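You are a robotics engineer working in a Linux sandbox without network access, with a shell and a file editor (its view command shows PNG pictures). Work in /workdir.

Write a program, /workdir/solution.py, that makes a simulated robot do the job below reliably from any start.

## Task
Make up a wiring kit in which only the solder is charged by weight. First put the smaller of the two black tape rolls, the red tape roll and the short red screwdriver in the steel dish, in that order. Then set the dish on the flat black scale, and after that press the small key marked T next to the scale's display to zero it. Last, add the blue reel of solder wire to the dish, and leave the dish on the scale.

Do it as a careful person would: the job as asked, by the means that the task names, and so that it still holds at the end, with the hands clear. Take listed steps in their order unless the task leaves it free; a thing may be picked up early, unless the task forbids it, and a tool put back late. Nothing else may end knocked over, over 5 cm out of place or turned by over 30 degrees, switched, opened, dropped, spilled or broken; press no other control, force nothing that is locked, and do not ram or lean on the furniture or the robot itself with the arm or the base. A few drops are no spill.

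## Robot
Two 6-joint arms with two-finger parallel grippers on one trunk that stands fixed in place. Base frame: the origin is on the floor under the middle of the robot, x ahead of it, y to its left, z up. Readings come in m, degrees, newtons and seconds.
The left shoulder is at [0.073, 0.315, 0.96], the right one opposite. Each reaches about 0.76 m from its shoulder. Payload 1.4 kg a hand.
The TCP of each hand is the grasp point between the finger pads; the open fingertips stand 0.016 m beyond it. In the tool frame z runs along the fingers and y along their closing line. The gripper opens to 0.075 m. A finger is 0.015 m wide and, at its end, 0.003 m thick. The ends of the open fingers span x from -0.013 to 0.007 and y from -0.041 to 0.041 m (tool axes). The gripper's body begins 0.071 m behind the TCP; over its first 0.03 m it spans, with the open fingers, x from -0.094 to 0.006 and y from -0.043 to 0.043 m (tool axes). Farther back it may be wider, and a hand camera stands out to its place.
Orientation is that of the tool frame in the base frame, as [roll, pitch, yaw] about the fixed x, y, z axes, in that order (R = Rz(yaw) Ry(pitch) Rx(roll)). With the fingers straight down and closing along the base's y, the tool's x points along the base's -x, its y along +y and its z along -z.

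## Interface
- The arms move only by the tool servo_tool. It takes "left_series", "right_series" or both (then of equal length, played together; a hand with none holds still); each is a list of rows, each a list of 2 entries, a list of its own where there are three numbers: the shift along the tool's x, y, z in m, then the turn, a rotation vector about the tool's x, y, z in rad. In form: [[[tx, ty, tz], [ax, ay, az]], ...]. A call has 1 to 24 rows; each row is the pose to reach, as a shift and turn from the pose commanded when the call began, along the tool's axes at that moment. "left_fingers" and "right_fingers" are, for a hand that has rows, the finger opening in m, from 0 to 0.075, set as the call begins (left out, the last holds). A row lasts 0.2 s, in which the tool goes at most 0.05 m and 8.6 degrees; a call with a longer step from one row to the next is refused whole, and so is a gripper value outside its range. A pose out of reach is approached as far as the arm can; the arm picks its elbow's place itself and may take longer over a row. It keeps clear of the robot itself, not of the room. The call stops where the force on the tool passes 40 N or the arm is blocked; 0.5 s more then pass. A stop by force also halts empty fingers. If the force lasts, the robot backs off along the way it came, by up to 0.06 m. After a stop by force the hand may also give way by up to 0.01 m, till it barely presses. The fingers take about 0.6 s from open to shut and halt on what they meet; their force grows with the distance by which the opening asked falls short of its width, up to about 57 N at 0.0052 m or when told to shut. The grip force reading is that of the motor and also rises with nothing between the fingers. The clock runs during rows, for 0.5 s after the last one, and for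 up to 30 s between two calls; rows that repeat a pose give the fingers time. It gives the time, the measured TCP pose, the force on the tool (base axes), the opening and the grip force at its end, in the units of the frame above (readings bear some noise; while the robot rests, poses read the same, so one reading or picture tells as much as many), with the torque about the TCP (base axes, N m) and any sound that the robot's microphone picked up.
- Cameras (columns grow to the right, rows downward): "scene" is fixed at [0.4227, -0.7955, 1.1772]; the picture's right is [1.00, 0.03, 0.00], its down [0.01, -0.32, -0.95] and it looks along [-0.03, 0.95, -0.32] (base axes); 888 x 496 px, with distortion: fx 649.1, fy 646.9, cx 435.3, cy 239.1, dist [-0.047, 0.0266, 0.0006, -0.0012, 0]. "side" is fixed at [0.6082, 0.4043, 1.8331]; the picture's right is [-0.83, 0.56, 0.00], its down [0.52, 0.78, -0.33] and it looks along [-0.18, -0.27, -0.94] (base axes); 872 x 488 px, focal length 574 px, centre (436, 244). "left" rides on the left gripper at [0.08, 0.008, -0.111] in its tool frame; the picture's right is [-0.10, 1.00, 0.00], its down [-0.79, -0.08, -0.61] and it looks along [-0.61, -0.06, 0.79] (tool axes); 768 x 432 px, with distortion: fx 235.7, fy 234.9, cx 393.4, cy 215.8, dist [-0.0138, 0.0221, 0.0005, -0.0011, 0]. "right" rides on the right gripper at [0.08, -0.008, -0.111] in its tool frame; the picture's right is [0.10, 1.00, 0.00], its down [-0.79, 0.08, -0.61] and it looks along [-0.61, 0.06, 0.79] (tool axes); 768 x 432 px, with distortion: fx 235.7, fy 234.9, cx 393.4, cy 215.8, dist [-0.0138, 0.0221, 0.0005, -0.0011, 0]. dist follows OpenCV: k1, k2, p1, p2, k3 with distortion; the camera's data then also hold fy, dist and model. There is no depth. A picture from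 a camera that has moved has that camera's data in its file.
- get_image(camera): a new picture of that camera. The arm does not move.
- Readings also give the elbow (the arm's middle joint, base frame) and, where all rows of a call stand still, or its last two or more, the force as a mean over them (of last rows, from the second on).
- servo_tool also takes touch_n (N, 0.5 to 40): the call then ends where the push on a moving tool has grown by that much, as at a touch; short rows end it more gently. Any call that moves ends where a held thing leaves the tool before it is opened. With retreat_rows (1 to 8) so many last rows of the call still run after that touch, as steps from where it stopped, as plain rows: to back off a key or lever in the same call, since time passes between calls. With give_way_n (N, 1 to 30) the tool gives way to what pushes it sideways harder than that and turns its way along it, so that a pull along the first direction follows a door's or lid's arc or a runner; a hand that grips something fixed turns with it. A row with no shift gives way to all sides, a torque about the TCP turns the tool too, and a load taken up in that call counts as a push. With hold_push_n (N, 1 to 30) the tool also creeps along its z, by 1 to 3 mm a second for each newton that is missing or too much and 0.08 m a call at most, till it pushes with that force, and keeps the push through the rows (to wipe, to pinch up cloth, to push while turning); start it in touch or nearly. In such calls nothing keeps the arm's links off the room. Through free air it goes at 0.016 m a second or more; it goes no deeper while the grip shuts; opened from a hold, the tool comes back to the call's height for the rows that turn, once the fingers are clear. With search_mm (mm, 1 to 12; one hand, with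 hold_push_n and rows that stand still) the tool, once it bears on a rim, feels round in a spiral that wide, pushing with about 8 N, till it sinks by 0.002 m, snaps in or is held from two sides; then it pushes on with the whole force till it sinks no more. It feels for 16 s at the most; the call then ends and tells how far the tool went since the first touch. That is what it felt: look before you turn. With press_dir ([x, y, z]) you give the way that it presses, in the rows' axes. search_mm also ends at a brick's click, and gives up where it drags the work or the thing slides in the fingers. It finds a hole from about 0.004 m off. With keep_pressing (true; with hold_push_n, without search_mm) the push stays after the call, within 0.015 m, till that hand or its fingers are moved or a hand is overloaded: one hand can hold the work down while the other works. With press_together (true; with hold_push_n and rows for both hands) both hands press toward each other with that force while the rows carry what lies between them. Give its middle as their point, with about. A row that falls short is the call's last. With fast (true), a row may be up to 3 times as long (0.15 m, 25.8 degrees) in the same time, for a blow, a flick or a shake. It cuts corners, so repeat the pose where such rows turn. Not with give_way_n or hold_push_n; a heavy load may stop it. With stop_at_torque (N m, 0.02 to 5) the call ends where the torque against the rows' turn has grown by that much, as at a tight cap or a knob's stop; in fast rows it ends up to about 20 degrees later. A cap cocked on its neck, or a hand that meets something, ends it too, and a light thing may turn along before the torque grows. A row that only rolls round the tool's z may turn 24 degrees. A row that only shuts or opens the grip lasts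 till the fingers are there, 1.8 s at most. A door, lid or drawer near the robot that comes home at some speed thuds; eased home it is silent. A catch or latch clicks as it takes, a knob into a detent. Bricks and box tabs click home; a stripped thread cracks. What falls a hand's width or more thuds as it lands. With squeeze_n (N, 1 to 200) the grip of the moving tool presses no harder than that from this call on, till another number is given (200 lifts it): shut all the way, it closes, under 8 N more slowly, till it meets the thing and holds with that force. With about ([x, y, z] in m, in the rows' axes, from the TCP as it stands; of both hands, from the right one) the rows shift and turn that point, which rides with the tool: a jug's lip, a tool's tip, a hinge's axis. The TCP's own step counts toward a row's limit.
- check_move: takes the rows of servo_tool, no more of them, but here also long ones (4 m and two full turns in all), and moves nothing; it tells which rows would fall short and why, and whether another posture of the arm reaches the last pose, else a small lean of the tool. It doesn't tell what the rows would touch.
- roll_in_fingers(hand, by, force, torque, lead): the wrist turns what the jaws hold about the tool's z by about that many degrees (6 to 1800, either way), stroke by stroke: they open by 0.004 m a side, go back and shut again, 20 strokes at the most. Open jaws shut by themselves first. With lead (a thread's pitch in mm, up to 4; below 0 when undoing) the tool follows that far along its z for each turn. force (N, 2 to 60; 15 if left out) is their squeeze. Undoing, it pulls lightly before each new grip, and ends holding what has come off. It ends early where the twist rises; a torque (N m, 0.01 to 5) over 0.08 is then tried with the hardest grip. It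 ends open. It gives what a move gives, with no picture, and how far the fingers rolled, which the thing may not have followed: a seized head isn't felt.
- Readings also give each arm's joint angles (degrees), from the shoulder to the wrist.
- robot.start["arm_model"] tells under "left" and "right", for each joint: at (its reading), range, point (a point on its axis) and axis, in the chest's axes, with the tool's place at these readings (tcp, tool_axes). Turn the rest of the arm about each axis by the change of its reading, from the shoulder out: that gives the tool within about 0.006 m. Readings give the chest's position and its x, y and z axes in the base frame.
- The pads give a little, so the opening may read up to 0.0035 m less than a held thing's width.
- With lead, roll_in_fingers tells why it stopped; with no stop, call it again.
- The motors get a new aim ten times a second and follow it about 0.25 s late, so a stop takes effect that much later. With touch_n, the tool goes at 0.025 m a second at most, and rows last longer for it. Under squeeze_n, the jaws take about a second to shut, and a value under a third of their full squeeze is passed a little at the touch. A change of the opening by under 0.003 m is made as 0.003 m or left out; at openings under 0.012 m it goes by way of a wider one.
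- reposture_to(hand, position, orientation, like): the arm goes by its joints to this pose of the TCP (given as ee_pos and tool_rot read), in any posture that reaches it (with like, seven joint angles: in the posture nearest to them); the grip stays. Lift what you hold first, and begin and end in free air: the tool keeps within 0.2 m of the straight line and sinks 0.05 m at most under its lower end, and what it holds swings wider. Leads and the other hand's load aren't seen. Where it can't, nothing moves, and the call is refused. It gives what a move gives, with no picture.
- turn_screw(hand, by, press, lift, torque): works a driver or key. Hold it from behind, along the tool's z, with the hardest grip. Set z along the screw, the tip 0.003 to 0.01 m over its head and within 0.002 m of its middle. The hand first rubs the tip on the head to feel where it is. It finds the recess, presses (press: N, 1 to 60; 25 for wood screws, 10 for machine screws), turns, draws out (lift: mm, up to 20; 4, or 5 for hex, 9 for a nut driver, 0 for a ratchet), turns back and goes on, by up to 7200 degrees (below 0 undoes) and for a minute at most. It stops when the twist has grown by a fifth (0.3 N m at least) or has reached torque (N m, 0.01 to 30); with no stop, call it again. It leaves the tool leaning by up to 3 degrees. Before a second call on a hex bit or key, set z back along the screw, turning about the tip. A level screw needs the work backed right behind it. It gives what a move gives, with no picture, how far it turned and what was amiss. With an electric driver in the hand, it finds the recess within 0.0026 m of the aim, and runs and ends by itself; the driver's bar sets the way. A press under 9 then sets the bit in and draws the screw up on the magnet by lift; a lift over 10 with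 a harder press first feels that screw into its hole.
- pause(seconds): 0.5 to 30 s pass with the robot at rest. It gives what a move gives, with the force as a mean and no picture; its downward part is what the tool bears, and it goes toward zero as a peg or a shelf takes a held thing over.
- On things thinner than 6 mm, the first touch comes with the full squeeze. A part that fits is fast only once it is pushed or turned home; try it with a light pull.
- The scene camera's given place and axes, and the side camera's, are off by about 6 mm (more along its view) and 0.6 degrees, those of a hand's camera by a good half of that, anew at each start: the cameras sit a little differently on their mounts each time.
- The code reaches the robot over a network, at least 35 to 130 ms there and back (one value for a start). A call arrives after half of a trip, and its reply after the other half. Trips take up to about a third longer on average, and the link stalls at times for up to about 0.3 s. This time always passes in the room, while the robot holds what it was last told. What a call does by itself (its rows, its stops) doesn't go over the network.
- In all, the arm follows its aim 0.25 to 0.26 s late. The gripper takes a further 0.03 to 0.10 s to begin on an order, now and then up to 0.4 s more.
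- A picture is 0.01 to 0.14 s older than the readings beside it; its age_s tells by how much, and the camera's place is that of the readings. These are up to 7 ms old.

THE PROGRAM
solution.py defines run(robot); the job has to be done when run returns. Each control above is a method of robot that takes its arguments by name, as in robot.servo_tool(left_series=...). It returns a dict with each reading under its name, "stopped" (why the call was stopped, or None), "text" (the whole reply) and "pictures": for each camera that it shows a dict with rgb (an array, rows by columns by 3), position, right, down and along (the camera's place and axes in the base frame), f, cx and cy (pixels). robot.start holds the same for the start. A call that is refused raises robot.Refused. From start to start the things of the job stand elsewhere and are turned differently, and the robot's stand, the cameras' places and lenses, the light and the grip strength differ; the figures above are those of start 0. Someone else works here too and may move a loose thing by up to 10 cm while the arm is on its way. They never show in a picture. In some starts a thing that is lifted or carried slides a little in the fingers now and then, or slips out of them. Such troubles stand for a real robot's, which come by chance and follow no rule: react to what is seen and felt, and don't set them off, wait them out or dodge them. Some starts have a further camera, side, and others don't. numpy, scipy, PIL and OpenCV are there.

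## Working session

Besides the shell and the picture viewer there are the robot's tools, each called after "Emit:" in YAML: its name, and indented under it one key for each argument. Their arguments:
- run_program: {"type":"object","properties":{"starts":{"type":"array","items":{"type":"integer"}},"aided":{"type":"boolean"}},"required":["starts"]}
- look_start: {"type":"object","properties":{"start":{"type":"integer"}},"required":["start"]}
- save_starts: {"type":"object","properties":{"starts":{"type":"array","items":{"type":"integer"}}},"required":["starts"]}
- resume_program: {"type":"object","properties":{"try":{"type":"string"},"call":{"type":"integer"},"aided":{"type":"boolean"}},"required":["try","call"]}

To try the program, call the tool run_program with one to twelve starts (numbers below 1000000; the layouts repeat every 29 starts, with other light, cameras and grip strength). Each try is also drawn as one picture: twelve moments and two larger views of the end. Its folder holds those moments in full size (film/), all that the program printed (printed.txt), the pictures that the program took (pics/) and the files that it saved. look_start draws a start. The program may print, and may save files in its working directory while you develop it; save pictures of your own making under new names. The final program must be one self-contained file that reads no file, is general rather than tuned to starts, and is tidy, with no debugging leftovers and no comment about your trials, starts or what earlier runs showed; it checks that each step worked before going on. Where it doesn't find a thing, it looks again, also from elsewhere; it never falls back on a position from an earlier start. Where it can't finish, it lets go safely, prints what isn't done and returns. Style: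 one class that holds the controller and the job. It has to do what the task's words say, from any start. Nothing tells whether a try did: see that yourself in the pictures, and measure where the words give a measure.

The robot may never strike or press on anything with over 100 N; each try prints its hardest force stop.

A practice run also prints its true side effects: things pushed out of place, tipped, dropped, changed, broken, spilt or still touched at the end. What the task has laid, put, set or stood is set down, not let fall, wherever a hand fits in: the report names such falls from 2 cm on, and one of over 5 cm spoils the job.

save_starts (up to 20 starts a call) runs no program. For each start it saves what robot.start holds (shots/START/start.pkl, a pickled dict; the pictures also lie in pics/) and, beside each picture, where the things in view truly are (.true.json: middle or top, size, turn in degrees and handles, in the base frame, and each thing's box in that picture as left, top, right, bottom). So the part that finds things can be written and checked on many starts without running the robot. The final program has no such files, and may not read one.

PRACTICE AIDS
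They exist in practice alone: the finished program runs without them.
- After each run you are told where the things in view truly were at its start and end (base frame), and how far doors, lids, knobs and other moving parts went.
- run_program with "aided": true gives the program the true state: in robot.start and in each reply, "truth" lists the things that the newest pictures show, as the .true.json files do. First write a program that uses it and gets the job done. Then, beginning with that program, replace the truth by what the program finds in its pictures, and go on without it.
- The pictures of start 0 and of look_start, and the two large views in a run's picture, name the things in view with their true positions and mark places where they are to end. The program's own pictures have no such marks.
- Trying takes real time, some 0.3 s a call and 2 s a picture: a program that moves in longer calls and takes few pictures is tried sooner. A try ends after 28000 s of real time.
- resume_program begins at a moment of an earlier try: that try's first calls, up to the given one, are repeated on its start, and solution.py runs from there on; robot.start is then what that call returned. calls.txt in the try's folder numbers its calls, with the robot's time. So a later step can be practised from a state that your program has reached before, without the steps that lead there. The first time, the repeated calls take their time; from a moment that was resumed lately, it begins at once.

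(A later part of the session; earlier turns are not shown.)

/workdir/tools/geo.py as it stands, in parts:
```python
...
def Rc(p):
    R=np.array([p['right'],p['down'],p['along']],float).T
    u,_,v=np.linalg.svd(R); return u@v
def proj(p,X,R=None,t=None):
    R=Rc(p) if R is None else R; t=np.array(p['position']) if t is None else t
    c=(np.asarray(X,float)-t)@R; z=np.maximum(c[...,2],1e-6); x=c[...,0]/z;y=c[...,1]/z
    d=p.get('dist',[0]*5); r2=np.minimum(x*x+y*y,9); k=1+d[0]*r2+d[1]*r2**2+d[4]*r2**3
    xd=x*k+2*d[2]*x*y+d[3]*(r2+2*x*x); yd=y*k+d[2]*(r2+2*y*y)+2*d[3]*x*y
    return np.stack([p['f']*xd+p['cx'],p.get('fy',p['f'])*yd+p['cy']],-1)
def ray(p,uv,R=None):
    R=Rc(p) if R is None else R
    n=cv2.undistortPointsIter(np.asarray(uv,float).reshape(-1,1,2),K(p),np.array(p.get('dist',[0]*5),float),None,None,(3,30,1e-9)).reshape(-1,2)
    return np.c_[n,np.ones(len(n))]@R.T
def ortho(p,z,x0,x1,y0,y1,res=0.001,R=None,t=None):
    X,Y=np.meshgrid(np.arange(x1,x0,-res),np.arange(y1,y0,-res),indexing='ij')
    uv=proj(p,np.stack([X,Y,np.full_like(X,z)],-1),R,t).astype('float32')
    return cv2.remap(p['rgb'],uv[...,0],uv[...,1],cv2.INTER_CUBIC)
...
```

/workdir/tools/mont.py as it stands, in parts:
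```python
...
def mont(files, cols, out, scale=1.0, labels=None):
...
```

View /workdir/view/a.png

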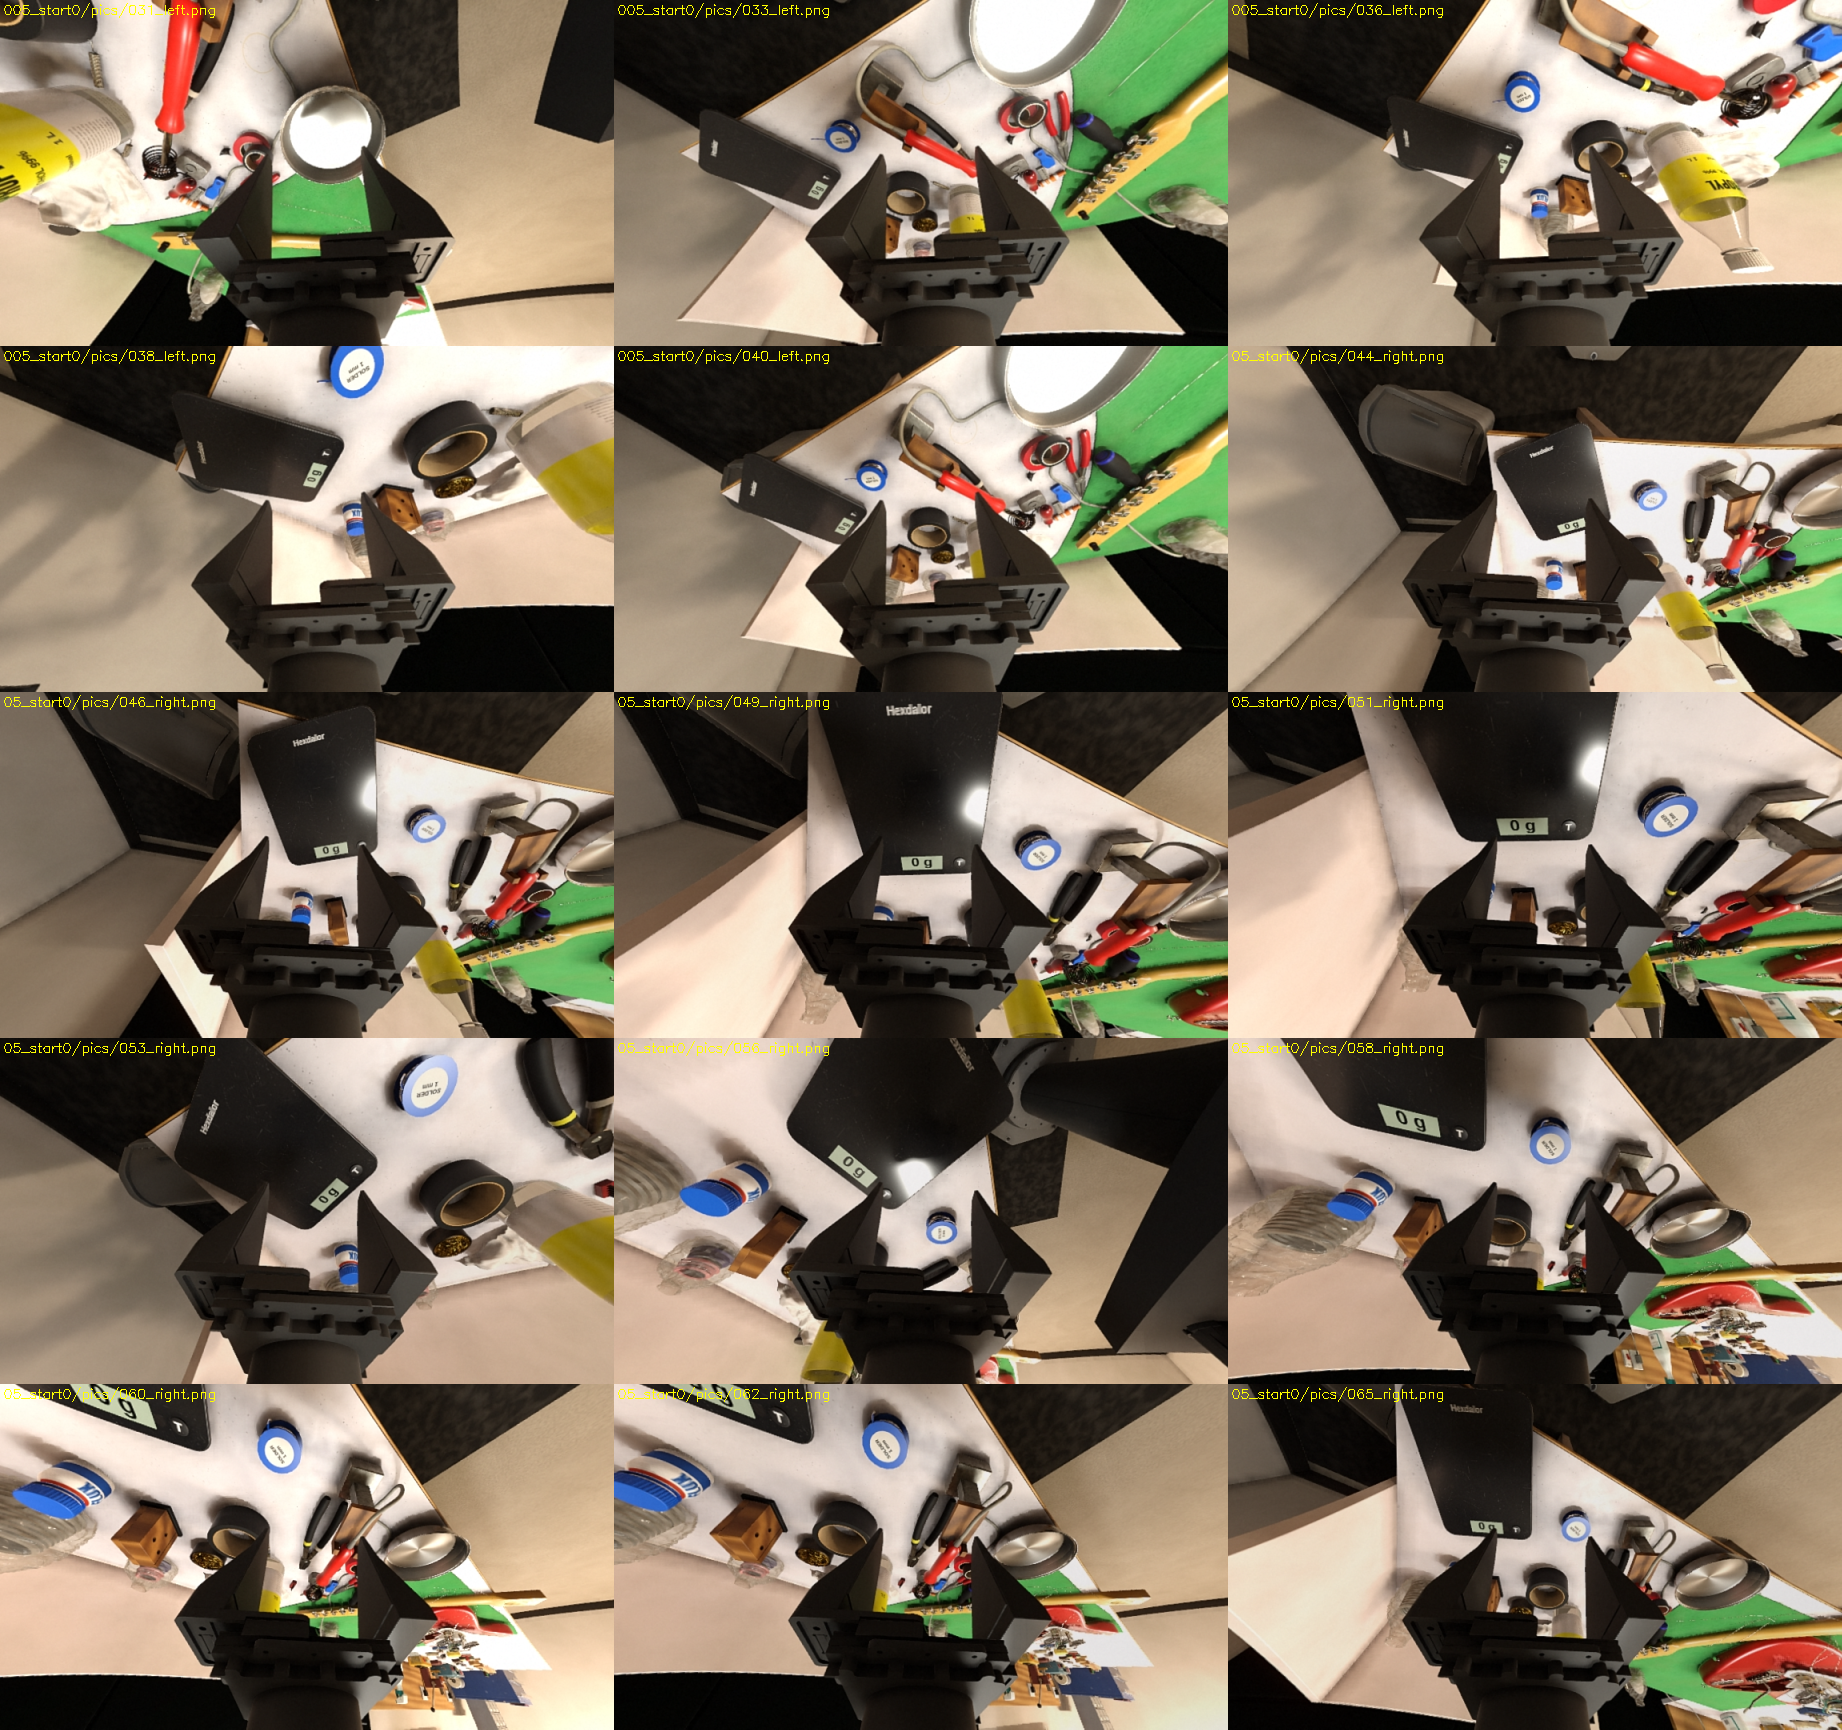

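```bash
cd /workdir; cat > tools/ba.py <<'E'
import sys; sys.path.insert(0,'/workdir/tools')
from geo import *
from scipy.spatial.transform import Rotation as Ro
from scipy.optimize import least_squares
from scipy.sparse import lil_matrix
def gripmask(p):
    # hull of gripper in camera px (approx), open fingers
    m=np.full(p['rgb'].shape[:2],255,np.uint8)
    u=lambda x,y:(p['cx']+x*p['f'],p['cy']+y*p['f'])
    cv2.fillPoly(m,[np.array([u(-0.25,-0.2),u(-0.8,0.3),u(-0.5,1.1),u(0.6,1.1),u(0.85,0.3),u(0.25,-0.2)],np.int32)],0)
    return m
sift=cv2.SIFT_create(contrastThreshold=0.015)
def feats(p):
    c=np.array(p['position']); h=c[2]-0.77
    res=h/p['f']*0.7; x0,x1,y0,y1=c[0]-1.7*h-.05,c[0]+1.7*h+.1,c[1]-1.9*h-.05,c[1]+1.9*h+.05
    X,Y=np.meshgrid(np.arange(x1,x0,-res),np.arange(y1,y0,-res),indexing='ij')
    W=np.stack([X,Y,np.full_like(X,0.77)],-1)
    uv=proj(p,W).astype('float32'); uv[((W-c)@Rc(p))[...,2]<0.02]=-100
    g=cv2.cvtColor(p['rgb'],cv2.COLOR_RGB2GRAY)
    im=cv2.remap(g,uv[...,0],uv[...,1],cv2.INTER_CUBIC); m=cv2.remap(gripmask(p),uv[...,0],uv[...,1],cv2.INTER_NEAREST)
    m=cv2.erode(m,np.ones((9,9)))
    k,d=sift.detectAndCompute(im,m)
    pt=np.array([q.pt for q in k])-0.25
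    Wp=np.c_[x1-pt[:,1]*res,y1-pt[:,0]*res,np.full(len(pt),0.77)]
    d=np.sqrt(d/d.sum(1,keepdims=True))
    return proj(p,Wp),d,Wp
def match(pa,fa,pb,fb):
    D=fa[1]@fb[1].T
    D[np.linalg.norm(fa[2][:,None]-fb[2][None],axis=2)>0.12]=0
    i=D.argmax(1); best=D.max(1); D2=D.copy(); D2[np.arange(len(i)),i]=0
    ok=(np.sqrt(np.maximum(2-2*best,0))<0.8*np.sqrt(2-2*D2.max(1)))&(D.argmax(0)[i]==np.arange(len(i)))
    a=np.where(ok)[0]; b=i[ok]
    if len(a)<15: return []
    na=ray(pa,fa[0][a],np.eye(3))[:,:2]; nb=ray(pb,fb[0][b],np.eye(3))[:,:2]
    E,m=cv2.findEssentialMat(na,nb,np.eye(3),cv2.USAC_MAGSAC,0.999,1.2/pa['f'])
    if m is None or m.sum()<15: return []
    m=m.ravel()>0
    return list(zip(a[m],b[m]))
def tracks(P):
    F=[feats(p) for p in P]; par={}
    def find(x):
        while par.setdefault(x,x)!=x: x=par[x]
        return x
    M=np.zeros((len(P),len(P)),int)
    for i in range(len(P)):
        for j in range(i):
            m=match(P[i],F[i],P[j],F[j]); M[i,j]=M[j,i]=len(m)
            for a,b in m: par[find((i,a))]=find((j,b))
    T={}
    for x in list(par): T.setdefault(find(x),[]).append(x)
    T=[t for t in T.values() if len({i for i,_ in t})==len(t)]
    obs=[(i,k,*F[i][0][a]) for k,t in enumerate(T) for i,a in t]
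    return np.array(obs),M
def tri(C,D):
    D=D/np.linalg.norm(D,axis=1,keepdims=True); A=np.eye(3)-D[:,:,None]*D[:,None,:]
    return np.linalg.solve(A.sum(0)+np.diag([0,0,1e-3]),np.einsum('nij,nj->i',A,C)+[0,0,0.77e-3])
def ba(P,obs,sp=0.01,sr=0.08,fixed={}):
    n=len(P); R=np.array([Rc(p) for p in P]); C=np.array([p['position'] for p in P],float); R0=R.copy(); C0=C.copy()
    ci=obs[:,0].astype(int); pi=obs[:,1].astype(int); m=pi.max()+1
    d=np.zeros((len(obs),3))
    for i in range(n):
        if (ci==i).any(): d[ci==i]=ray(P[i],obs[ci==i,2:],np.eye(3))
    d/=np.linalg.norm(d,axis=1,keepdims=True)
    X=np.array([tri(C[ci[pi==k]],np.einsum('nij,nj->ni',R[ci[pi==k]],d[pi==k])) for k in range(m)])
    X[:,2]=np.clip(X[:,2],0.7,0.9)
    for k,v in fixed.items(): X[k]=v
    pw=np.full(m,1/0.5**2); X0=X.copy()
    for k in fixed: pw[k]=1/0.0007**2
    sk=lambda v:np.cross(np.eye(3)[None],v[:,None,:])
    for it in range(40):
        v=X[pi]-C[ci]; L=np.linalg.norm(v,axis=1); u=v/L[:,None]; w=np.einsum('nij,nj->ni',R[ci],d)
        r=(u-w)*300; e=np.linalg.norm(r,axis=1); s=max(0.7,20*0.8**it); W=1/(1+(e/s)**2)/0.5**2
        Jx=300*(np.eye(3)-u[:,:,None]*u[:,None,:])/L[:,None,None]; Jc=np.concatenate([300*sk(w),-Jx],2)
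        Hxx=np.zeros((m,3,3)); np.add.at(Hxx,pi,W[:,None,None]*Jx.transpose(0,2,1)@Jx); Hxx+=np.eye(3)*(pw+1e3*0.7**it)[:,None,None]
        gx=np.zeros((m,3)); np.add.at(gx,pi,W[:,None]*np.einsum('nij,ni->nj',Jx,r)); gx+=pw[:,None]*(X-X0)
        Hcc=np.zeros((n,6,6)); np.add.at(Hcc,ci,W[:,None,None]*Jc.transpose(0,2,1)@Jc)
        gc=np.zeros((n,6)); np.add.at(gc,ci,W[:,None]*np.einsum('nij,ni->nj',Jc,r))
        pr=np.r_[[1/sr**2]*3,[1/sp**2]*3]; dv=np.c_[Ro.from_matrix(R@R0.transpose(0,2,1)).as_rotvec(),C-C0]
        Hcc+=np.diag(pr); gc+=pr*dv
        B=np.zeros((m,n,6,3)); B[pi,ci]=W[:,None,None]*Jc.transpose(0,2,1)@Jx; B=B.reshape(m,n*6,3); Hi=np.linalg.inv(Hxx)
        BH=B@Hi; S=-BH.transpose(1,0,2).reshape(n*6,-1)@B.transpose(1,0,2).reshape(n*6,-1).T
        for i in range(n): S[6*i:6*i+6,6*i:6*i+6]+=Hcc[i]
        dc=-np.linalg.solve(S,gc.ravel()-np.einsum('mij,mj->i',BH,gx))
        dx=-np.einsum('mij,mj->mi',Hi,gx+np.einsum('mij,i->mj',B,dc)); dc=dc.reshape(n,6)
        R=Ro.from_rotvec(dc[:,:3]).as_matrix()@R; C=C+dc[:,3:]; X=X+dx
    return R,C,X,e
def load(run):
    log=pickle.load(open(run+'/log.pkl','rb')); P=[]
    for l in log:
        if l[0]=='mv': last=l
        if l[0]=='img':
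            p=dict(l[2]['pictures'][l[1]]); h=l[1]; p.update(hand=h,q=last[3][h+'_joint angles'],ee=np.array(last[3][h+'_ee_pos']),rot=last[3][h+'_tool_rot'],cmd=last[2],force=last[3][h+'_contact_force']); P.append(p)
    return log,P
if __name__=='__main__':
    np.set_printoptions(linewidth=200,suppress=True,precision=1)
    run=sys.argv[1]; log,P=load(run)
    obs,M=tracks(P); print(len(obs)); R,C,X,e=ba(P,obs); print(np.median(e),(e<1.5).mean())
    pickle.dump((obs,R,C,X,e),open(run+'/ba.pkl','wb'))
    for i,p in enumerate(P):
        dR=R[i]@Rc(p).T; tcp=C[i]+dR@(p['ee']-p['position']); Rt=Ro.from_euler('xyz',p['rot'],degrees=True)
        w=np.degrees(Ro.from_matrix(dR).as_rotvec())
        print(i,p['hand'][0],((obs[:,0]==i)&(e<1.5)).sum(),'w',w,'wtool',Rt.inv().apply(w),'cam',(C[i]-p['position'])*1e3,'tcp',(tcp-p['ee'])*1e3,np.round(p['q']).astype(int))
E
time python3 tools/ba.py runs/005_start0;  python3 tools/ba.py runs/005_start7
```

```text
6578
0.18846769707313663 0.8993615080571602
0 l 204 w [-1.5 -0.3  0.2] wtool [ 1.5 -0.3 -0.2] cam [ 1.7 -8.7 -0.1] tcp [  2.4 -11.4   0.7] [-15  23   0  76  80  90 -15]
1 l 274 w [-1.3  0.   0.3] wtool [ 1.3 -0.  -0.4] cam [ 0.8 -4.2  1.5] tcp [ 0.8 -6.2  1.7] [-4 35  0 62 82 90 -5]
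2 l 309 w [-1.2  0.   0.5] wtool [ 1.1  0.  -0.5] cam [ 0.2 -5.1  3.3] tcp [ 0.2 -6.7  3.4] [-4 40  0 67 72 90 -4]
3 l 366 w [-1.   0.3  0.4] wtool [ 0.9  0.3 -0.5] cam [-1.5 -3.8  4. ] tcp [-2.  -4.9  3.6] [-2 52  0 48 75 90 -2]
4 l 301 w [-0.8  0.3  0.4] wtool [ 0.7  0.3 -0.5] cam [-0.9 -4.6  5.1] tcp [-1.4 -5.3  4.7] [-2 56  0 49 69 90 -2]
5 l 422 w [-1.   0.3  0.5] wtool [ 1.  -0.2 -0.6] cam [-2.  -2.6  1.8] tcp [-2.2 -3.7  2.3] [  1  51   0  50  72  90 -28]
6 l 255 w [-1.   0.4 -0. ] wtool [ 0.7  0.8 -0.1] cam [-2.1 -6.9  3.8] tcp [-2.7 -8.7  2.7] [-6 50  0 49 73 89 23]
7 l 424 w [-0.8  0.4  0.1] wtool [ 0.6  0.4 -0.5] cam [-6.  -4.1  1. ] tcp [-6.4 -4.6  0.2] [-4 46  0 55 50 89 -3]
8 l 171 w [-0.3  0.3  0. ] wtool [ 0.2  0.3 -0.2] cam [-7.6 -3.7  0.6] tcp [-7.8 -3.8 -0.1] [-3 50  0 64 24 88 -2]
9 l 510 w [-0.9  0.3 -0.2] wtool [ 0.9  0.3 -0.2] cam [-5.  -6.3  0. ] tcp [-5.4 -7.7 -0.5] [-3 41  0 54 61 89 -3]
10 l 211 w [-1.   0.1  0.6] wtool [ 0.5 -0.9 -0.6] cam [ 0.6 -3.  -0.9] tcp [ 1.2 -4.7  0.4] [  6  32   0  76  72  90 -64]
11 l 104 w [-5.2 -0.5 -3.5] wtool [2.3 4.7 3.5] cam [ 0.4 29.  -1.3] tcp [ 5.3 16.3 -6.9] [-3 26  0 84 70 90 66]
12 l 294 w [-0.   0.5  0.6] wtool [ 0.1  0.5 -0.6] cam [ 1.  -2.7  2.2] tcp [ 0.5 -2.   1.5] [17 37  0 61 76 90 -2]
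13 l 105 w [0.3 0.1 0.4] wtool [-0.3  0.3 -0.3] cam [ 0.2  3.3 -1.7] tcp [ 0.4  4.4 -2.2] [32 41  0 54 70 89 -2]
14 l 125 w [1.3 0.1 0.2] wtool [-0.9  0.9  0.1] cam [ 1.8  5.4 -1.6] tcp [ 2.   7.2 -3.7] [42 46  0 52 58 90  2]
15 l 236 w [0.2 0.6 0.2] wtool [-0.   0.6 -0.2] cam [ 0.6 -4.   0.8] tcp [-0.2 -3.4 -0.3] [23 28  0 70 72 90  3]
16 r 125 w [ 0.1 -1.2 -1.8] wtool [-0.1 -1.2  1.8] cam [ 4.3  4.5 -4.3] tcp [ 6.9  2.  -2.5] [16 18  0 84 78 90 16]
17 r 175 w [ 0. -1. -2.] wtool [ 0.1 -1.   2. ] cam [ 2.7  4.9 -0.7] tcp [5.3 2.2 0.7] [17 39  0 58 82 90  7]
18 r 151 w [-0.4 -1.  -2. ] wtool [ 0.7 -0.8  2. ] cam [2.5 4.8 1.8] tcp [5.7 1.4 2.9] [20 48  0 58 74 90  1]
19 r 95 w [-0.1 -0.4 -2. ] wtool [ 0.6 -0.4  1.9] cam [1.8 3.6 3.6] tcp [3.9 0.3 4.1] [22 51  0 57 62 90  2]
20 r 105 w [-0.2 -0.5 -1.7] wtool [ 0.  -0.6  1.7] cam [5.4 6.4 1.5] tcp [5.4 3.6 2.4] [20 42  0 66 68 90 49]
21 r 34 w [-0.3 -1.5 -1.8] wtool [ 1.5 -0.3  1.8] cam [ 0.  -0.7 -0.6] tcp [ 5.4 -1.9 -0.4] [ 29  45   0  62  74  90 -41]
22 r 220 w [-0.6 -0.7 -2. ] wtool [ 1.2 -0.2  1.8] cam [-0.4  1.   0.7] tcp [ 2.9 -2.7  0.9] [37 58  0 35 76 90  2]
23 r 312 w [-0.5 -0.6 -1.9] wtool [ 1.3 -0.1  1.6] cam [-1.4 -1.1 -0.7] tcp [ 2.  -4.5 -0.6] [43 63  0 18 82 90  3]
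24 r 280 w [-0.6 -0.6 -1.9] wtool [ 1.4 -0.1  1.6] cam [-1.7 -1.2 -0.8] tcp [ 1.8 -4.7 -0.8] [44 64  0 16 82 90  3]
25 r 108 w [-0.6 -1.  -1.7] wtool [ 1.  -0.6  1.7] cam [-0.6  5.6 -1.4] tcp [ 2.4  2.  -0.5] [34 44  0 47 88 93 10]
4985
0.19709582660731254 0.9043129388164494
0 l 213 w [-1.6 -1.6  0.9] wtool [ 1.6 -1.6 -0.9] cam [ 1.2 -0.9  0.4] tcp [ 4.4 -2.7  2.9] [-8 21  0 80 79 90 -8]
1 l 265 w [-1.8 -1.1  0.8] wtool [ 1.8 -1.1 -0.8] cam [ 0.4 -0.8  0.6] tcp [ 2.6 -3.2  2.4] [ 2 35  0 63 82 90  2]
2 l 211 w [-1.9 -1.   0.7] wtool [ 1.9 -1.  -0.7] cam [ 0.2 -0.7  1.3] tcp [ 2.2 -3.2  3.1] [ 2 40  0 67 72 90  2]
3 l 278 w [-1.9 -0.7  0.7] wtool [ 1.8 -0.7 -0.8] cam [-0.6 -0.   1.6] tcp [ 0.7 -2.4  3. ] [ 5 53  0 47 75 90  4]
4 l 142 w [-1.8 -0.5  0.6] wtool [ 1.7 -0.5 -0.8] cam [-0.9 -0.5  2.4] tcp [ 0.2 -2.7  3.6] [ 5 57  0 48 70 90  4]
5 l 305 w [-2.  -0.4  0.6] wtool [ 1.5 -1.3 -0.9] cam [-1.  -1.9 -0.6] tcp [ 0.3 -4.6  1.7] [  7  53   0  48  73  91 -23]
6 l 256 w [-1.6 -1.2  0.1] wtool [ 2.  -0.2 -0.4] cam [-2.7 -1.2  2.2] tcp [-0.7 -3.8  3.1] [ 0 49  0 50 72 90 30]
7 l 439 w [-1.9 -0.5 -0.2] wtool [ 1.8 -0.4 -0.8] cam [-0.6 -1.4  3.4] tcp [-0.2 -3.7  4.7] [ 2 46  0 56 50 91  2]
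8 l 156 w [-1.5 -0.7 -0.6] wtool [ 1.6 -0.7 -0.6] cam [-3.4 -1.7  4.9] tcp [-3.2 -3.8  6.7] [ 3 50  0 64 23 92  2]
9 l 466 w [-2.  -0.6 -0.3] wtool [ 1.9 -0.6 -0.5] cam [-0.3 -2.8  1.8] tcp [ 0.4 -5.8  3.4] [ 3 41  0 54 61 91  2]
10 l 256 w [-1.9 -0.   0.9] wtool [ 0.6 -1.8 -0.9] cam [-0.8 -3.   0.3] tcp [ 0.5 -6.3  3. ] [ 12  34   0  73  74  90 -57]
11 l 193 w [-1.3 -0.7  0.7] wtool [ 1.1  1.  -0.7] cam [-1.2 -1.1  7.5] tcp [-0.8 -3.2  6.4] [ 4 27  0 84 70 90 74]
12 l 330 w [-1.9  0.1  0.8] wtool [ 1.8 -0.6 -1. ] cam [-0.2 -0.7  0.8] tcp [ 0.2 -3.1  2. ] [23 42  0 52 80 90  4]
13 l 114 w [-2.   0.9  0.3] wtool [ 2.  -0.4 -0.8] cam [-1.8  0.3  0.4] tcp [-2.7 -2.2  1.5] [38 53  0 33 79 90  3]
14 l 69 w [-1.7  1.5 -0.3] wtool [ 2.2  0.  -0.7] cam [-1.9  2.4 -2.4] tcp [-3.9 -0.  -2. ] [45 64  0 17 74 92  5]
15 l 310 w [-2.   0.2  0.4] wtool [ 1.9 -0.5 -0.7] cam [-0.1 -0.6  0.9] tcp [-0.1 -3.4  2. ] [28 33  0 61 77 92  8]
16 r 46 w [1.4 0.9 0.5] wtool [-1.4  0.9 -0.4] cam [ 6.1  0.2 -4. ] tcp [ 4.2  3.5 -5.1] [ 8 16  0 86 78 90  8]
17 r 68 w [ 1.5  0.9 -0.5] wtool [-1.6  0.6  0.5] cam [-0.7  0.4 -5.4] tcp [-2.2  2.6 -6. ] [10 36  0 63 80 90  0]
18 r 45 w [ 0.7  1.6 -0.4] wtool [-1.2  1.2  0.4] cam [0.4 1.7 1. ] tcp [-2.4  2.6 -0.5] [14 43  0 66 70 90 -5]
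19 r 27 w [ 0.8  0.9 -0.2] wtool [-1.   0.6  0.4] cam [-1.9 -0.8  0.1] tcp [-3.3  0.3 -0.7] [16 46  0 66 58 90 -4]
20 r 52 w [0.6 1.4 0. ] wtool [0.2 1.6 0.1] cam [-0.7  0.5  1.5] tcp [-3.4  1.7 -0.8] [14 38  0 73 65 90 43]
21 r 34 w [ 0.6  1.  -0.6] wtool [-1.2 -0.2  0.6] cam [-3.4  3.9 -2.6] tcp [-4.6  4.8 -2.2] [ 23  38   0  73  70  90 -46]
22 r 58 w [ 0.3  0.7 -0.4] wtool [-0.6  0.3  0.5] cam [ 0.1 -0.1 -1.5] tcp [-0.6  0.  -2. ] [32 46  0 56 67 89 -2]
23 r 87 w [-1.5  0.8 -0.4] wtool [0.6 1.6 0.2] cam [ 3.6  5.9 -1.6] tcp [ 3.1  3.4 -4.8] [44 47  0 45 68 90 -1]
24 r 16 w [-0.2  0.6  0.2] wtool [-0.4  0.6  0. ] cam [ 3.1 -4.6 -0.5] tcp [ 2.1 -4.6 -1.7] [52 56  0 29 64 89 -2]
25 r 72 w [-0.4  0.3 -0.4] wtool [0.2 0.5 0.3] cam [-1.   6.8 -4.9] tcp [-1.2  5.6 -5.8] [36 37  0 55 78 91  6]
real	0m47.015s
user	1m11.722s
sys	0m3.675s
```

```bash
cd /workdir; cat > tools/crops.py <<'E'
import sys; sys.path.insert(0,'/workdir/tools')
from ba import *; from mont import mont
run=sys.argv[1]; log,P=load(run); obs,R,C,X,e=pickle.load(open(run+'/ba.pkl','rb'))
tr=log[0][1]['truth']; g=lambda n,k=0:[t for t in tr if t['name']==n][k]
ims=[];L=[]
def crop(i,c,z,h):
    im=ortho(P[i],z,c[0]-h,c[0]+h,c[1]-h,c[1]+h,h/140,R[i],C[i])[:280,:280,::-1].copy(); cv2.drawMarker(im,(140,140),(0,255,255),0,14); ims.append(im); L.append(f'{i} z{z}')
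for i in (1,2,3,4,5,6): crop(i,g('insulating tape')['centre'],0.795,0.05)
for i in (0,1,10,11,2,22): crop(i,g('steel parts dish')['centre'],0.804,0.1)
for i in (4,5,6,7,8,9): crop(i,g('short screwdriver')['centre'],0.773,0.07)
for i in (13,17,18,19,20,22): crop(i,g('solder reel')['centre'],0.79,0.05)
for i in (16,17,18,19,20,21): crop(i,g('kitchen scale')['centre'],0.778,0.15)
mont(ims,6,'view/a.png',1,L)
h,b=np.histogram(X[:,2],np.arange(0.73,0.82,0.002)); print(dict(zip(b.round(3).tolist(),h.tolist())))
E
python3 tools/crops.py runs/005_start0
```

```text
{0.73: 2, 0.732: 6, 0.734: 6, 0.736: 5, 0.738: 3, 0.74: 11, 0.742: 10, 0.744: 6, 0.746: 11, 0.748: 11, 0.75: 11, 0.752: 15, 0.754: 14, 0.756: 22, 0.758: 24, 0.76: 38, 0.762: 57, 0.764: 80, 0.766: 184, 0.768: 181, 0.77: 135, 0.772: 93, 0.774: 89, 0.776: 131, 0.778: 95, 0.78: 87, 0.782: 77, 0.784: 63, 0.786: 100, 0.788: 40, 0.79: 30, 0.792: 43, 0.794: 43, 0.796: 62, 0.798: 47, 0.8: 53, 0.802: 44, 0.804: 31, 0.806: 30, 0.808: 17, 0.81: 24, 0.812: 13, 0.814: 20, 0.816: 13}
```

View /workdir/view/a.png

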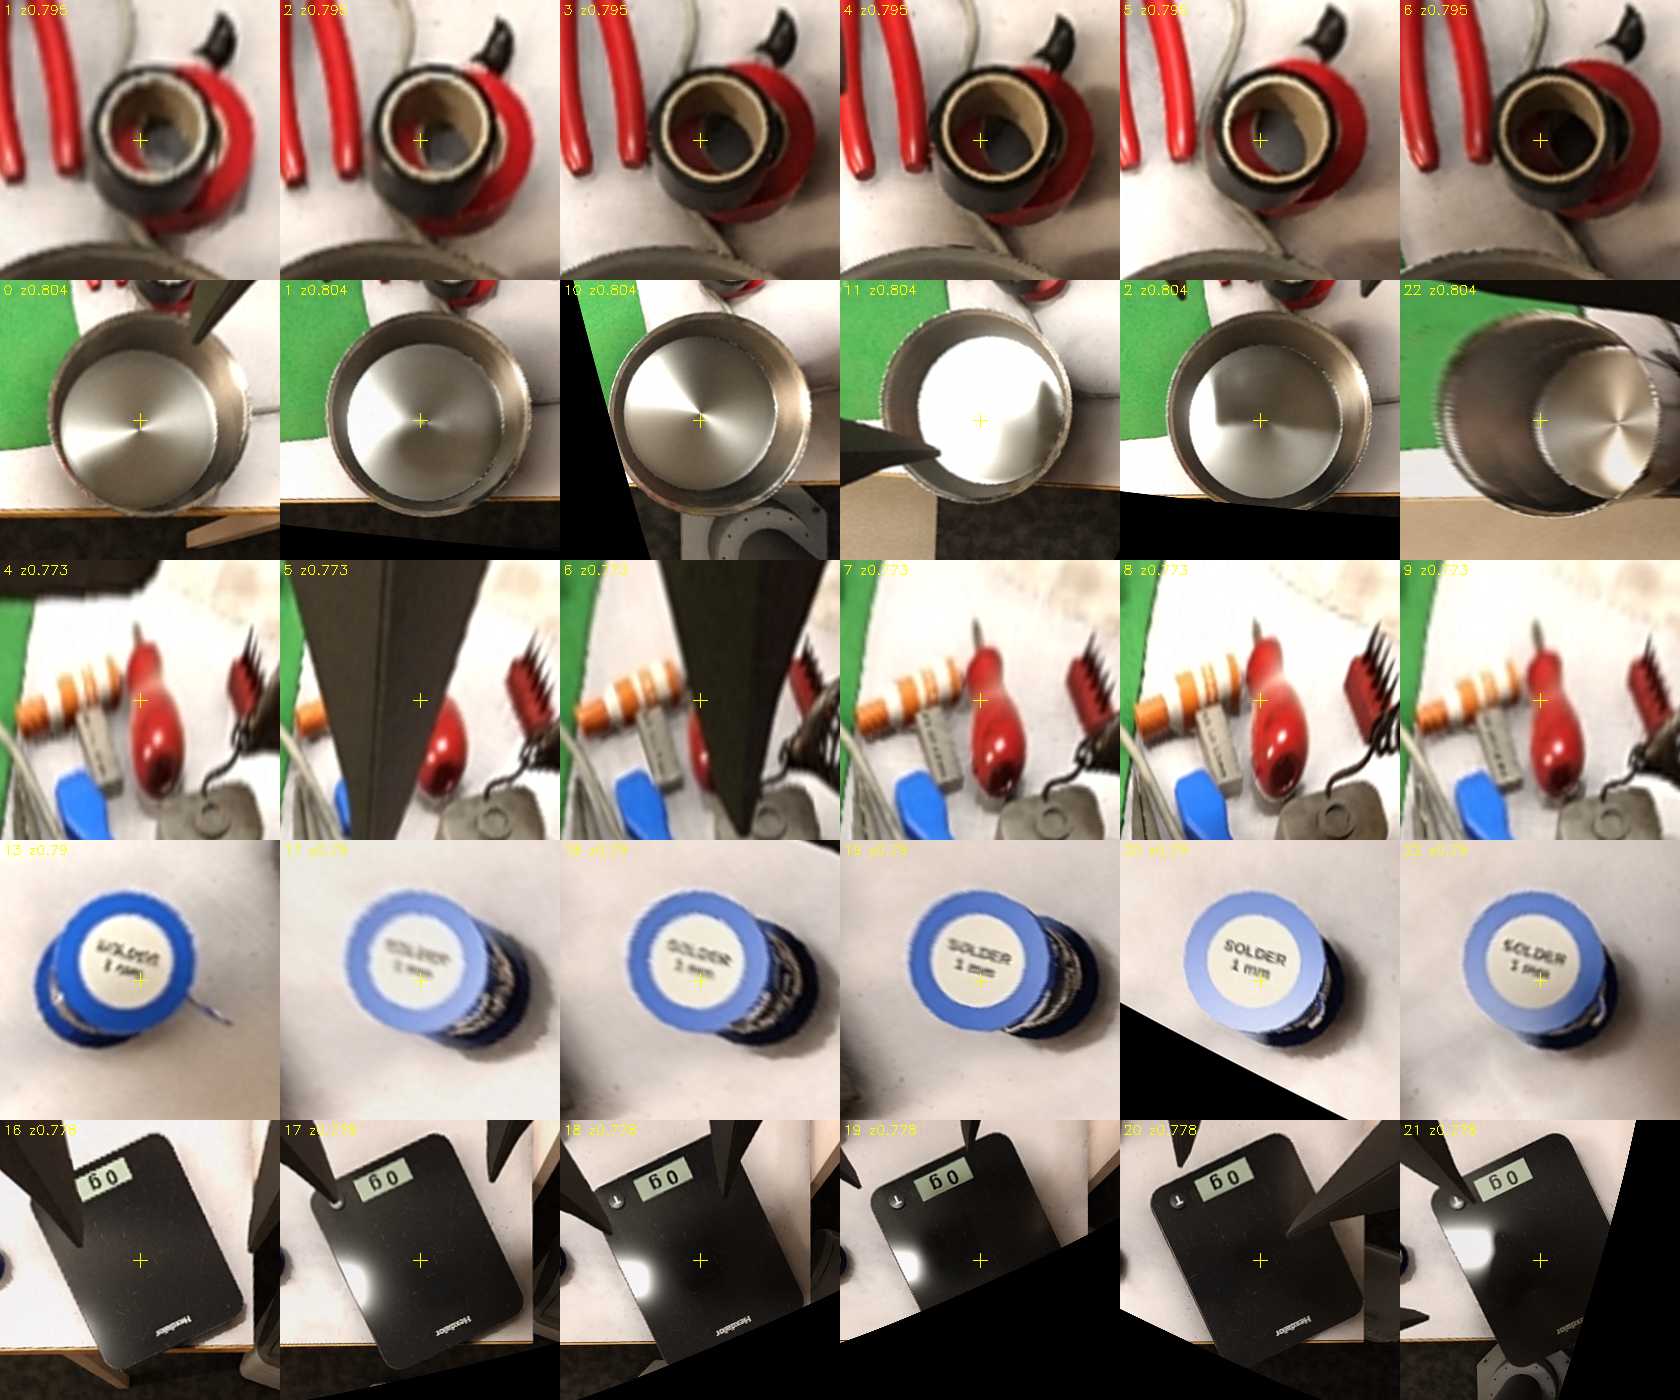

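```bash
cd /workdir; cat > tools/reg.py <<'E'
import sys; sys.path.insert(0,'/workdir/tools')
from ba import *; from kin import Arm
np.set_printoptions(linewidth=200,suppress=True,precision=1)
def samp(im,uv):
    uv=uv.astype('float32'); sh=uv.shape[:-1]; u=uv.reshape(-1,sh[-1],2)
    return cv2.remap(im,u[...,0],u[...,1],cv2.INTER_LINEAR,borderValue=0).reshape(sh+im.shape[2:])
def circfit(P,R,C,views,c,r,chan,pol,span=0.004,tilt=False,n=72):
    a=np.arange(n)*2*np.pi/n; u=np.c_[np.cos(a),np.sin(a),0*a]; x=np.r_[c,r,0,0]
    G={i:chan(P[i]['rgb'].astype('float32')) for i in views}; M={i:gripmask(P[i]) for i in views}
    def pts(x,dr=0): 
        q=u*(x[3]+dr); q[:,2]=q[:,0]*x[4]+q[:,1]*x[5]; return x[:3]+q
    for sp in (span,span,span/2,span/3,0.001):
        O=[]
        for i in views:
            s=np.linspace(-sp,sp,41); uv=np.stack([proj(P[i],pts(x,k),R[i],C[i]) for k in s],1)
            I=samp(G[i],uv); g=np.gradient(cv2.GaussianBlur(I,(7,1),1.5),axis=1); g=np.abs(g) if pol==0 else pol*g; k=g.argmax(1)
            ok=(samp(M[i],uv).min(1)>250)&(k>0)&(k<40)
            nn=uv[:,-1]-uv[:,0]; nn/=np.linalg.norm(nn,axis=1,keepdims=True)
            O.append((i,ok,uv[np.arange(n),k],nn))
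        f=lambda x:np.concatenate([((proj(P[i],pts(x),R[i],C[i])-q)*nn).sum(1)[ok] for i,ok,q,nn in O]+[x[4:]*(1 if tilt else 1e4)])
        o=least_squares(f,x,loss='cauchy',f_scale=0.5,x_scale=0.001); x=o.x
    return x,np.median(np.abs(o.fun))
gray=lambda a:a.mean(2)
def register(run,verbose=True):
    log,P=load(run); obs,R,C,X,e=pickle.load(open(run+'/ba.pkl','rb'))
    tr=log[0][1]['truth']; g=lambda n,k=0:np.array([t for t in tr if t['name']==n][k]['centre'])
    tp=[t for t in tr if t['name']=='insulating tape' and t['size'][0]<0.05][0]['centre']
    A=[];B=[]
    def best(c,r,ch,pol,V,sp,**k):
        o=[circfit(P,R,C,V,c+np.array([dx,dy,0]),r,ch,pol,sp,**k) for dx in(-.005,0,.005) for dy in(-.005,0,.005)]
        o=[q for q in o if abs(q[0][3]-r)<0.25*r]
        return min(o,key=lambda q:q[1])
    x,m=best(np.r_[tp[:2],0.797],0.019,gray,-1,[1,2,3,4,5,6,10,12,15],0.004); print('tape core',x*1e3,m); A.append(x[:3]); B.append([*tp[:2],0.795])
    d=g('steel parts dish'); x,m=best(d+[0,0,.021],0.073,gray,0,[0,1,2,10],0.005,tilt=True); print('rim',x*1e3,m); 
    A.append(x[:3]); B.append(d+[0,0,.021])
    x,m=best(d+[0,0,-.02],0.064,gray,-1,[0,1,2,10],0.005,tilt=True); print('floor',x*1e3,m)
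    k=g('kitchen scale tare button'); x,m=best(k+[0,0,.002],0.010,gray,-1,[17,18,19,20,22,23],0.003); print('key',x*1e3,m); A.append(x[:3]); B.append(k+[0,0,0.001])
    k=g('solder reel'); x,m=best(k+[0,0,.006],0.017,lambda a:a[...,0],-1,[12,13,17,18,19,20,22],0.005); print('label',x*1e3,m)
    x,m=circfit(P,R,C,[12,13,17,18,19,20,22],x[:3],0.026,lambda a:a[...,2]-a[...,0],-1); print('flange',x*1e3,m)
    A=np.array(A);B=np.array(B); print('A-B',(A-B)*1e3)
    return log,P,obs,R,C,X,e,A,B
if __name__=='__main__':
  for run in sys.argv[1:]:
    log,P,obs,R,C,X,e,A,B=register(run)
    cnt=np.bincount(obs[e<1,1].astype(int),minlength=len(X)); 
    im=np.full((900,1300,3),255,np.uint8)
    for x in X[cnt>=3]:
        t=np.clip((x[2]-0.755)/0.03,0,1); cv2.circle(im,(int((0.8-x[1])*1000),int((1.1-x[0])*1000)),3,tuple(int(v) for v in cv2.applyColorMap(np.uint8([[t*255]]),cv2.COLORMAP_JET)[0,0]),-1)
    cv2.imwrite('view/b.png',im)
    # parametric fit
    for h in ('left','right'):
        arm=Arm(log[0][1]['arm_model'][h]); I=[i for i,p in enumerate(P) if p['hand']==h and ((obs[:,0]==i)&(e<1.5)).sum()>90 and i!=11]
        if len(I)<6: continue
        def f(x,mode):
            out=[]
            for i in I:
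                p=P[i]; q=np.array(p['q']); t0,R0,PP,AA=arm.fk(q,True); dq=np.insert(x[:6],2,0)
                tau=np.einsum('ij,ij->i',AA,np.cross(np.array([PP[3]*0.3+PP[4]*.7]*4+[t0*.4+PP[6]*.6]*3)-PP,[0,0,-1]))
                if mode>0: dq=dq+tau*np.insert(x[18:24],2,0)
                t1,R1=arm.fk(q+dq); dR=R1@R0.T; Rt=Ro.from_euler('xyz',p['rot'],degrees=True).as_matrix()
                Rm=dR@Rt@Ro.from_rotvec(np.radians(x[6:9])).as_matrix()@Rt.T@Rc(p); Cm=p['ee']+t1-t0+dR@(p['position']-p['ee']+Rt@x[9:12]/1e3)
                G=Ro.from_rotvec(np.radians(x[12:15])).as_matrix(); Rm=G@Rm; Cm=G@(Cm-[.5,0,.9])*(1+x[24]/100)+[.5,0,.9]+x[15:18]/1e3
                out.append(np.r_[np.degrees(Ro.from_matrix(R[i]@Rm.T).as_rotvec())*5,(C[i]-Cm)*1e3])
            return np.r_[np.ravel(out),x[:6]/3,x[6:9]/.5,x[9:12]/4,x[12:15]/2,x[15:18]/10,x[18:24]/10,x[24]/2]
        for mode in (0,1):
            o=least_squares(f,np.zeros(25),args=(mode,)); r=o.fun[:6*len(I)].reshape(-1,6)/[5,5,5,1,1,1]
            print(h,mode,'dq',o.x[:6],'he',o.x[6:12],'G',o.x[12:18],'sag',o.x[18:],'rms',np.sqrt((r**2).mean(0)).round(2).tolist())
E
python3 tools/reg.py runs/005_start7 runs/005_start0
```

```text
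tape core [540.6 253.5 803.3  18.4  -0.    0. ] 0.20941497427379857
rim [423.5 272.5 811.5  73.4  -3.4  45.3] 0.25021658008586534
floor [423.3 274.7 786.   61.5 -25.   12. ] 0.23520646903039164
key [ 560.9 -226.5  783.5   10.2    0.    -0. ] 0.4398330408746266
label [518.7 -48.8 792.2  17.2  -0.    0. ] 0.207797483250923
flange [518.6 -48.8 790.9  25.6   0.    0. ] 0.3109946321959775
A-B [[-2.4 -4.5  8.3]
 [-0.5 -4.5  7.5]
 [-4.1 -2.5  3.5]]
left 0 dq [ 0.   0.2 -0.1 -1.  -1.7  0.8] he [ 0.3 -0.2 -0.1 -0.6  2.5 -0.8] G [ 0.3  0.1 -0.1 -5.5  4.4  3.4] sag [ 0.   0.   0.   0.   0.   0.  -1.4] rms [0.09, 0.21, 0.15, 0.52, 0.67, 0.59]
left 1 dq [ 0.  -0.6  0.3 -0.9 -1.6  0.8] he [ 0.4 -0.2 -0.1 -0.6  2.5  0.6] G [ 0.3  0.1 -0.1 -5.4  4.4  4.5] sag [ 0.   2.1 -1.6  3.3 -0.   1.5 -1.4] rms [0.09, 0.13, 0.16, 0.49, 0.67, 0.54]
tape core [545.6 303.2 797.9  18.6   0.    0. ] 0.19720695545899747
rim [427.8 320.3 805.8  72.4  26.6  21.2] 0.33037251883524976
floor [428.3 321.2 778.5  61.1  26.7  18.4] 0.2599617465265053
key [524.3 -79.7 781.3   8.4   0.   -0. ] 0.21946326468581634
label [465.8  12.6 787.3  16.9   0.    0. ] 0.17855361958168647
flange [465.9  12.7 786.2  25.6   0.    0. ] 0.3202809488723988
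A-B [[ 2.6 -4.8  2.9]
 [ 3.8 -6.7  1.8]
 [ 7.3  2.3  1.3]]
left 0 dq [-0.9  1.9 -0.8  1.4 -1.3 -0.4] he [-0.4 -0.1  0.1  3.4 -1.  -8.8] G [ 0.1 -2.1 -0.   4.8 -1.7  6.4] sag [-0.   0.   0.   0.   0.   0.  -2.2] rms [0.13, 0.13, 0.16, 0.45, 1.05, 0.57]
left 1 dq [-0.9  1.9 -0.7  1.5 -1.3 -0.4] he [-0.3 -0.2  0.1  3.6 -1.1 -8.2] G [ 0.  -2.1 -0.   4.9 -1.8  6.7] sag [ 0.  -0.2 -0.6  2.1  0.6  0.9 -2.2] rms [0.13, 0.12, 0.16, 0.45, 1.03, 0.58]
right 0 dq [-0.2  0.6  1.1  0.3 -0.3  2.8] he [ 0.1  0.1  0.1  2.1  0.2 -5.9] G [ 0.2 -2.8  1.2  8.5  2.   9. ] sag [-0.   0.   0.   0.   0.   0.  -1.4] rms [0.14, 0.21, 0.14, 0.39, 1.09, 0.63]
right 1 dq [-0.2  0.6  0.2  0.5 -0.1  2.5] he [ 0.2  0.   0.1  2.3  0.1 -4.4] G [ 0.3 -2.5  0.9  7.9  2.4  9.5] sag [ 0.   0.5  2.5 11.1 -0.3  0.2 -1.2] rms [0.12, 0.14, 0.12, 0.44, 0.98, 0.65]
```

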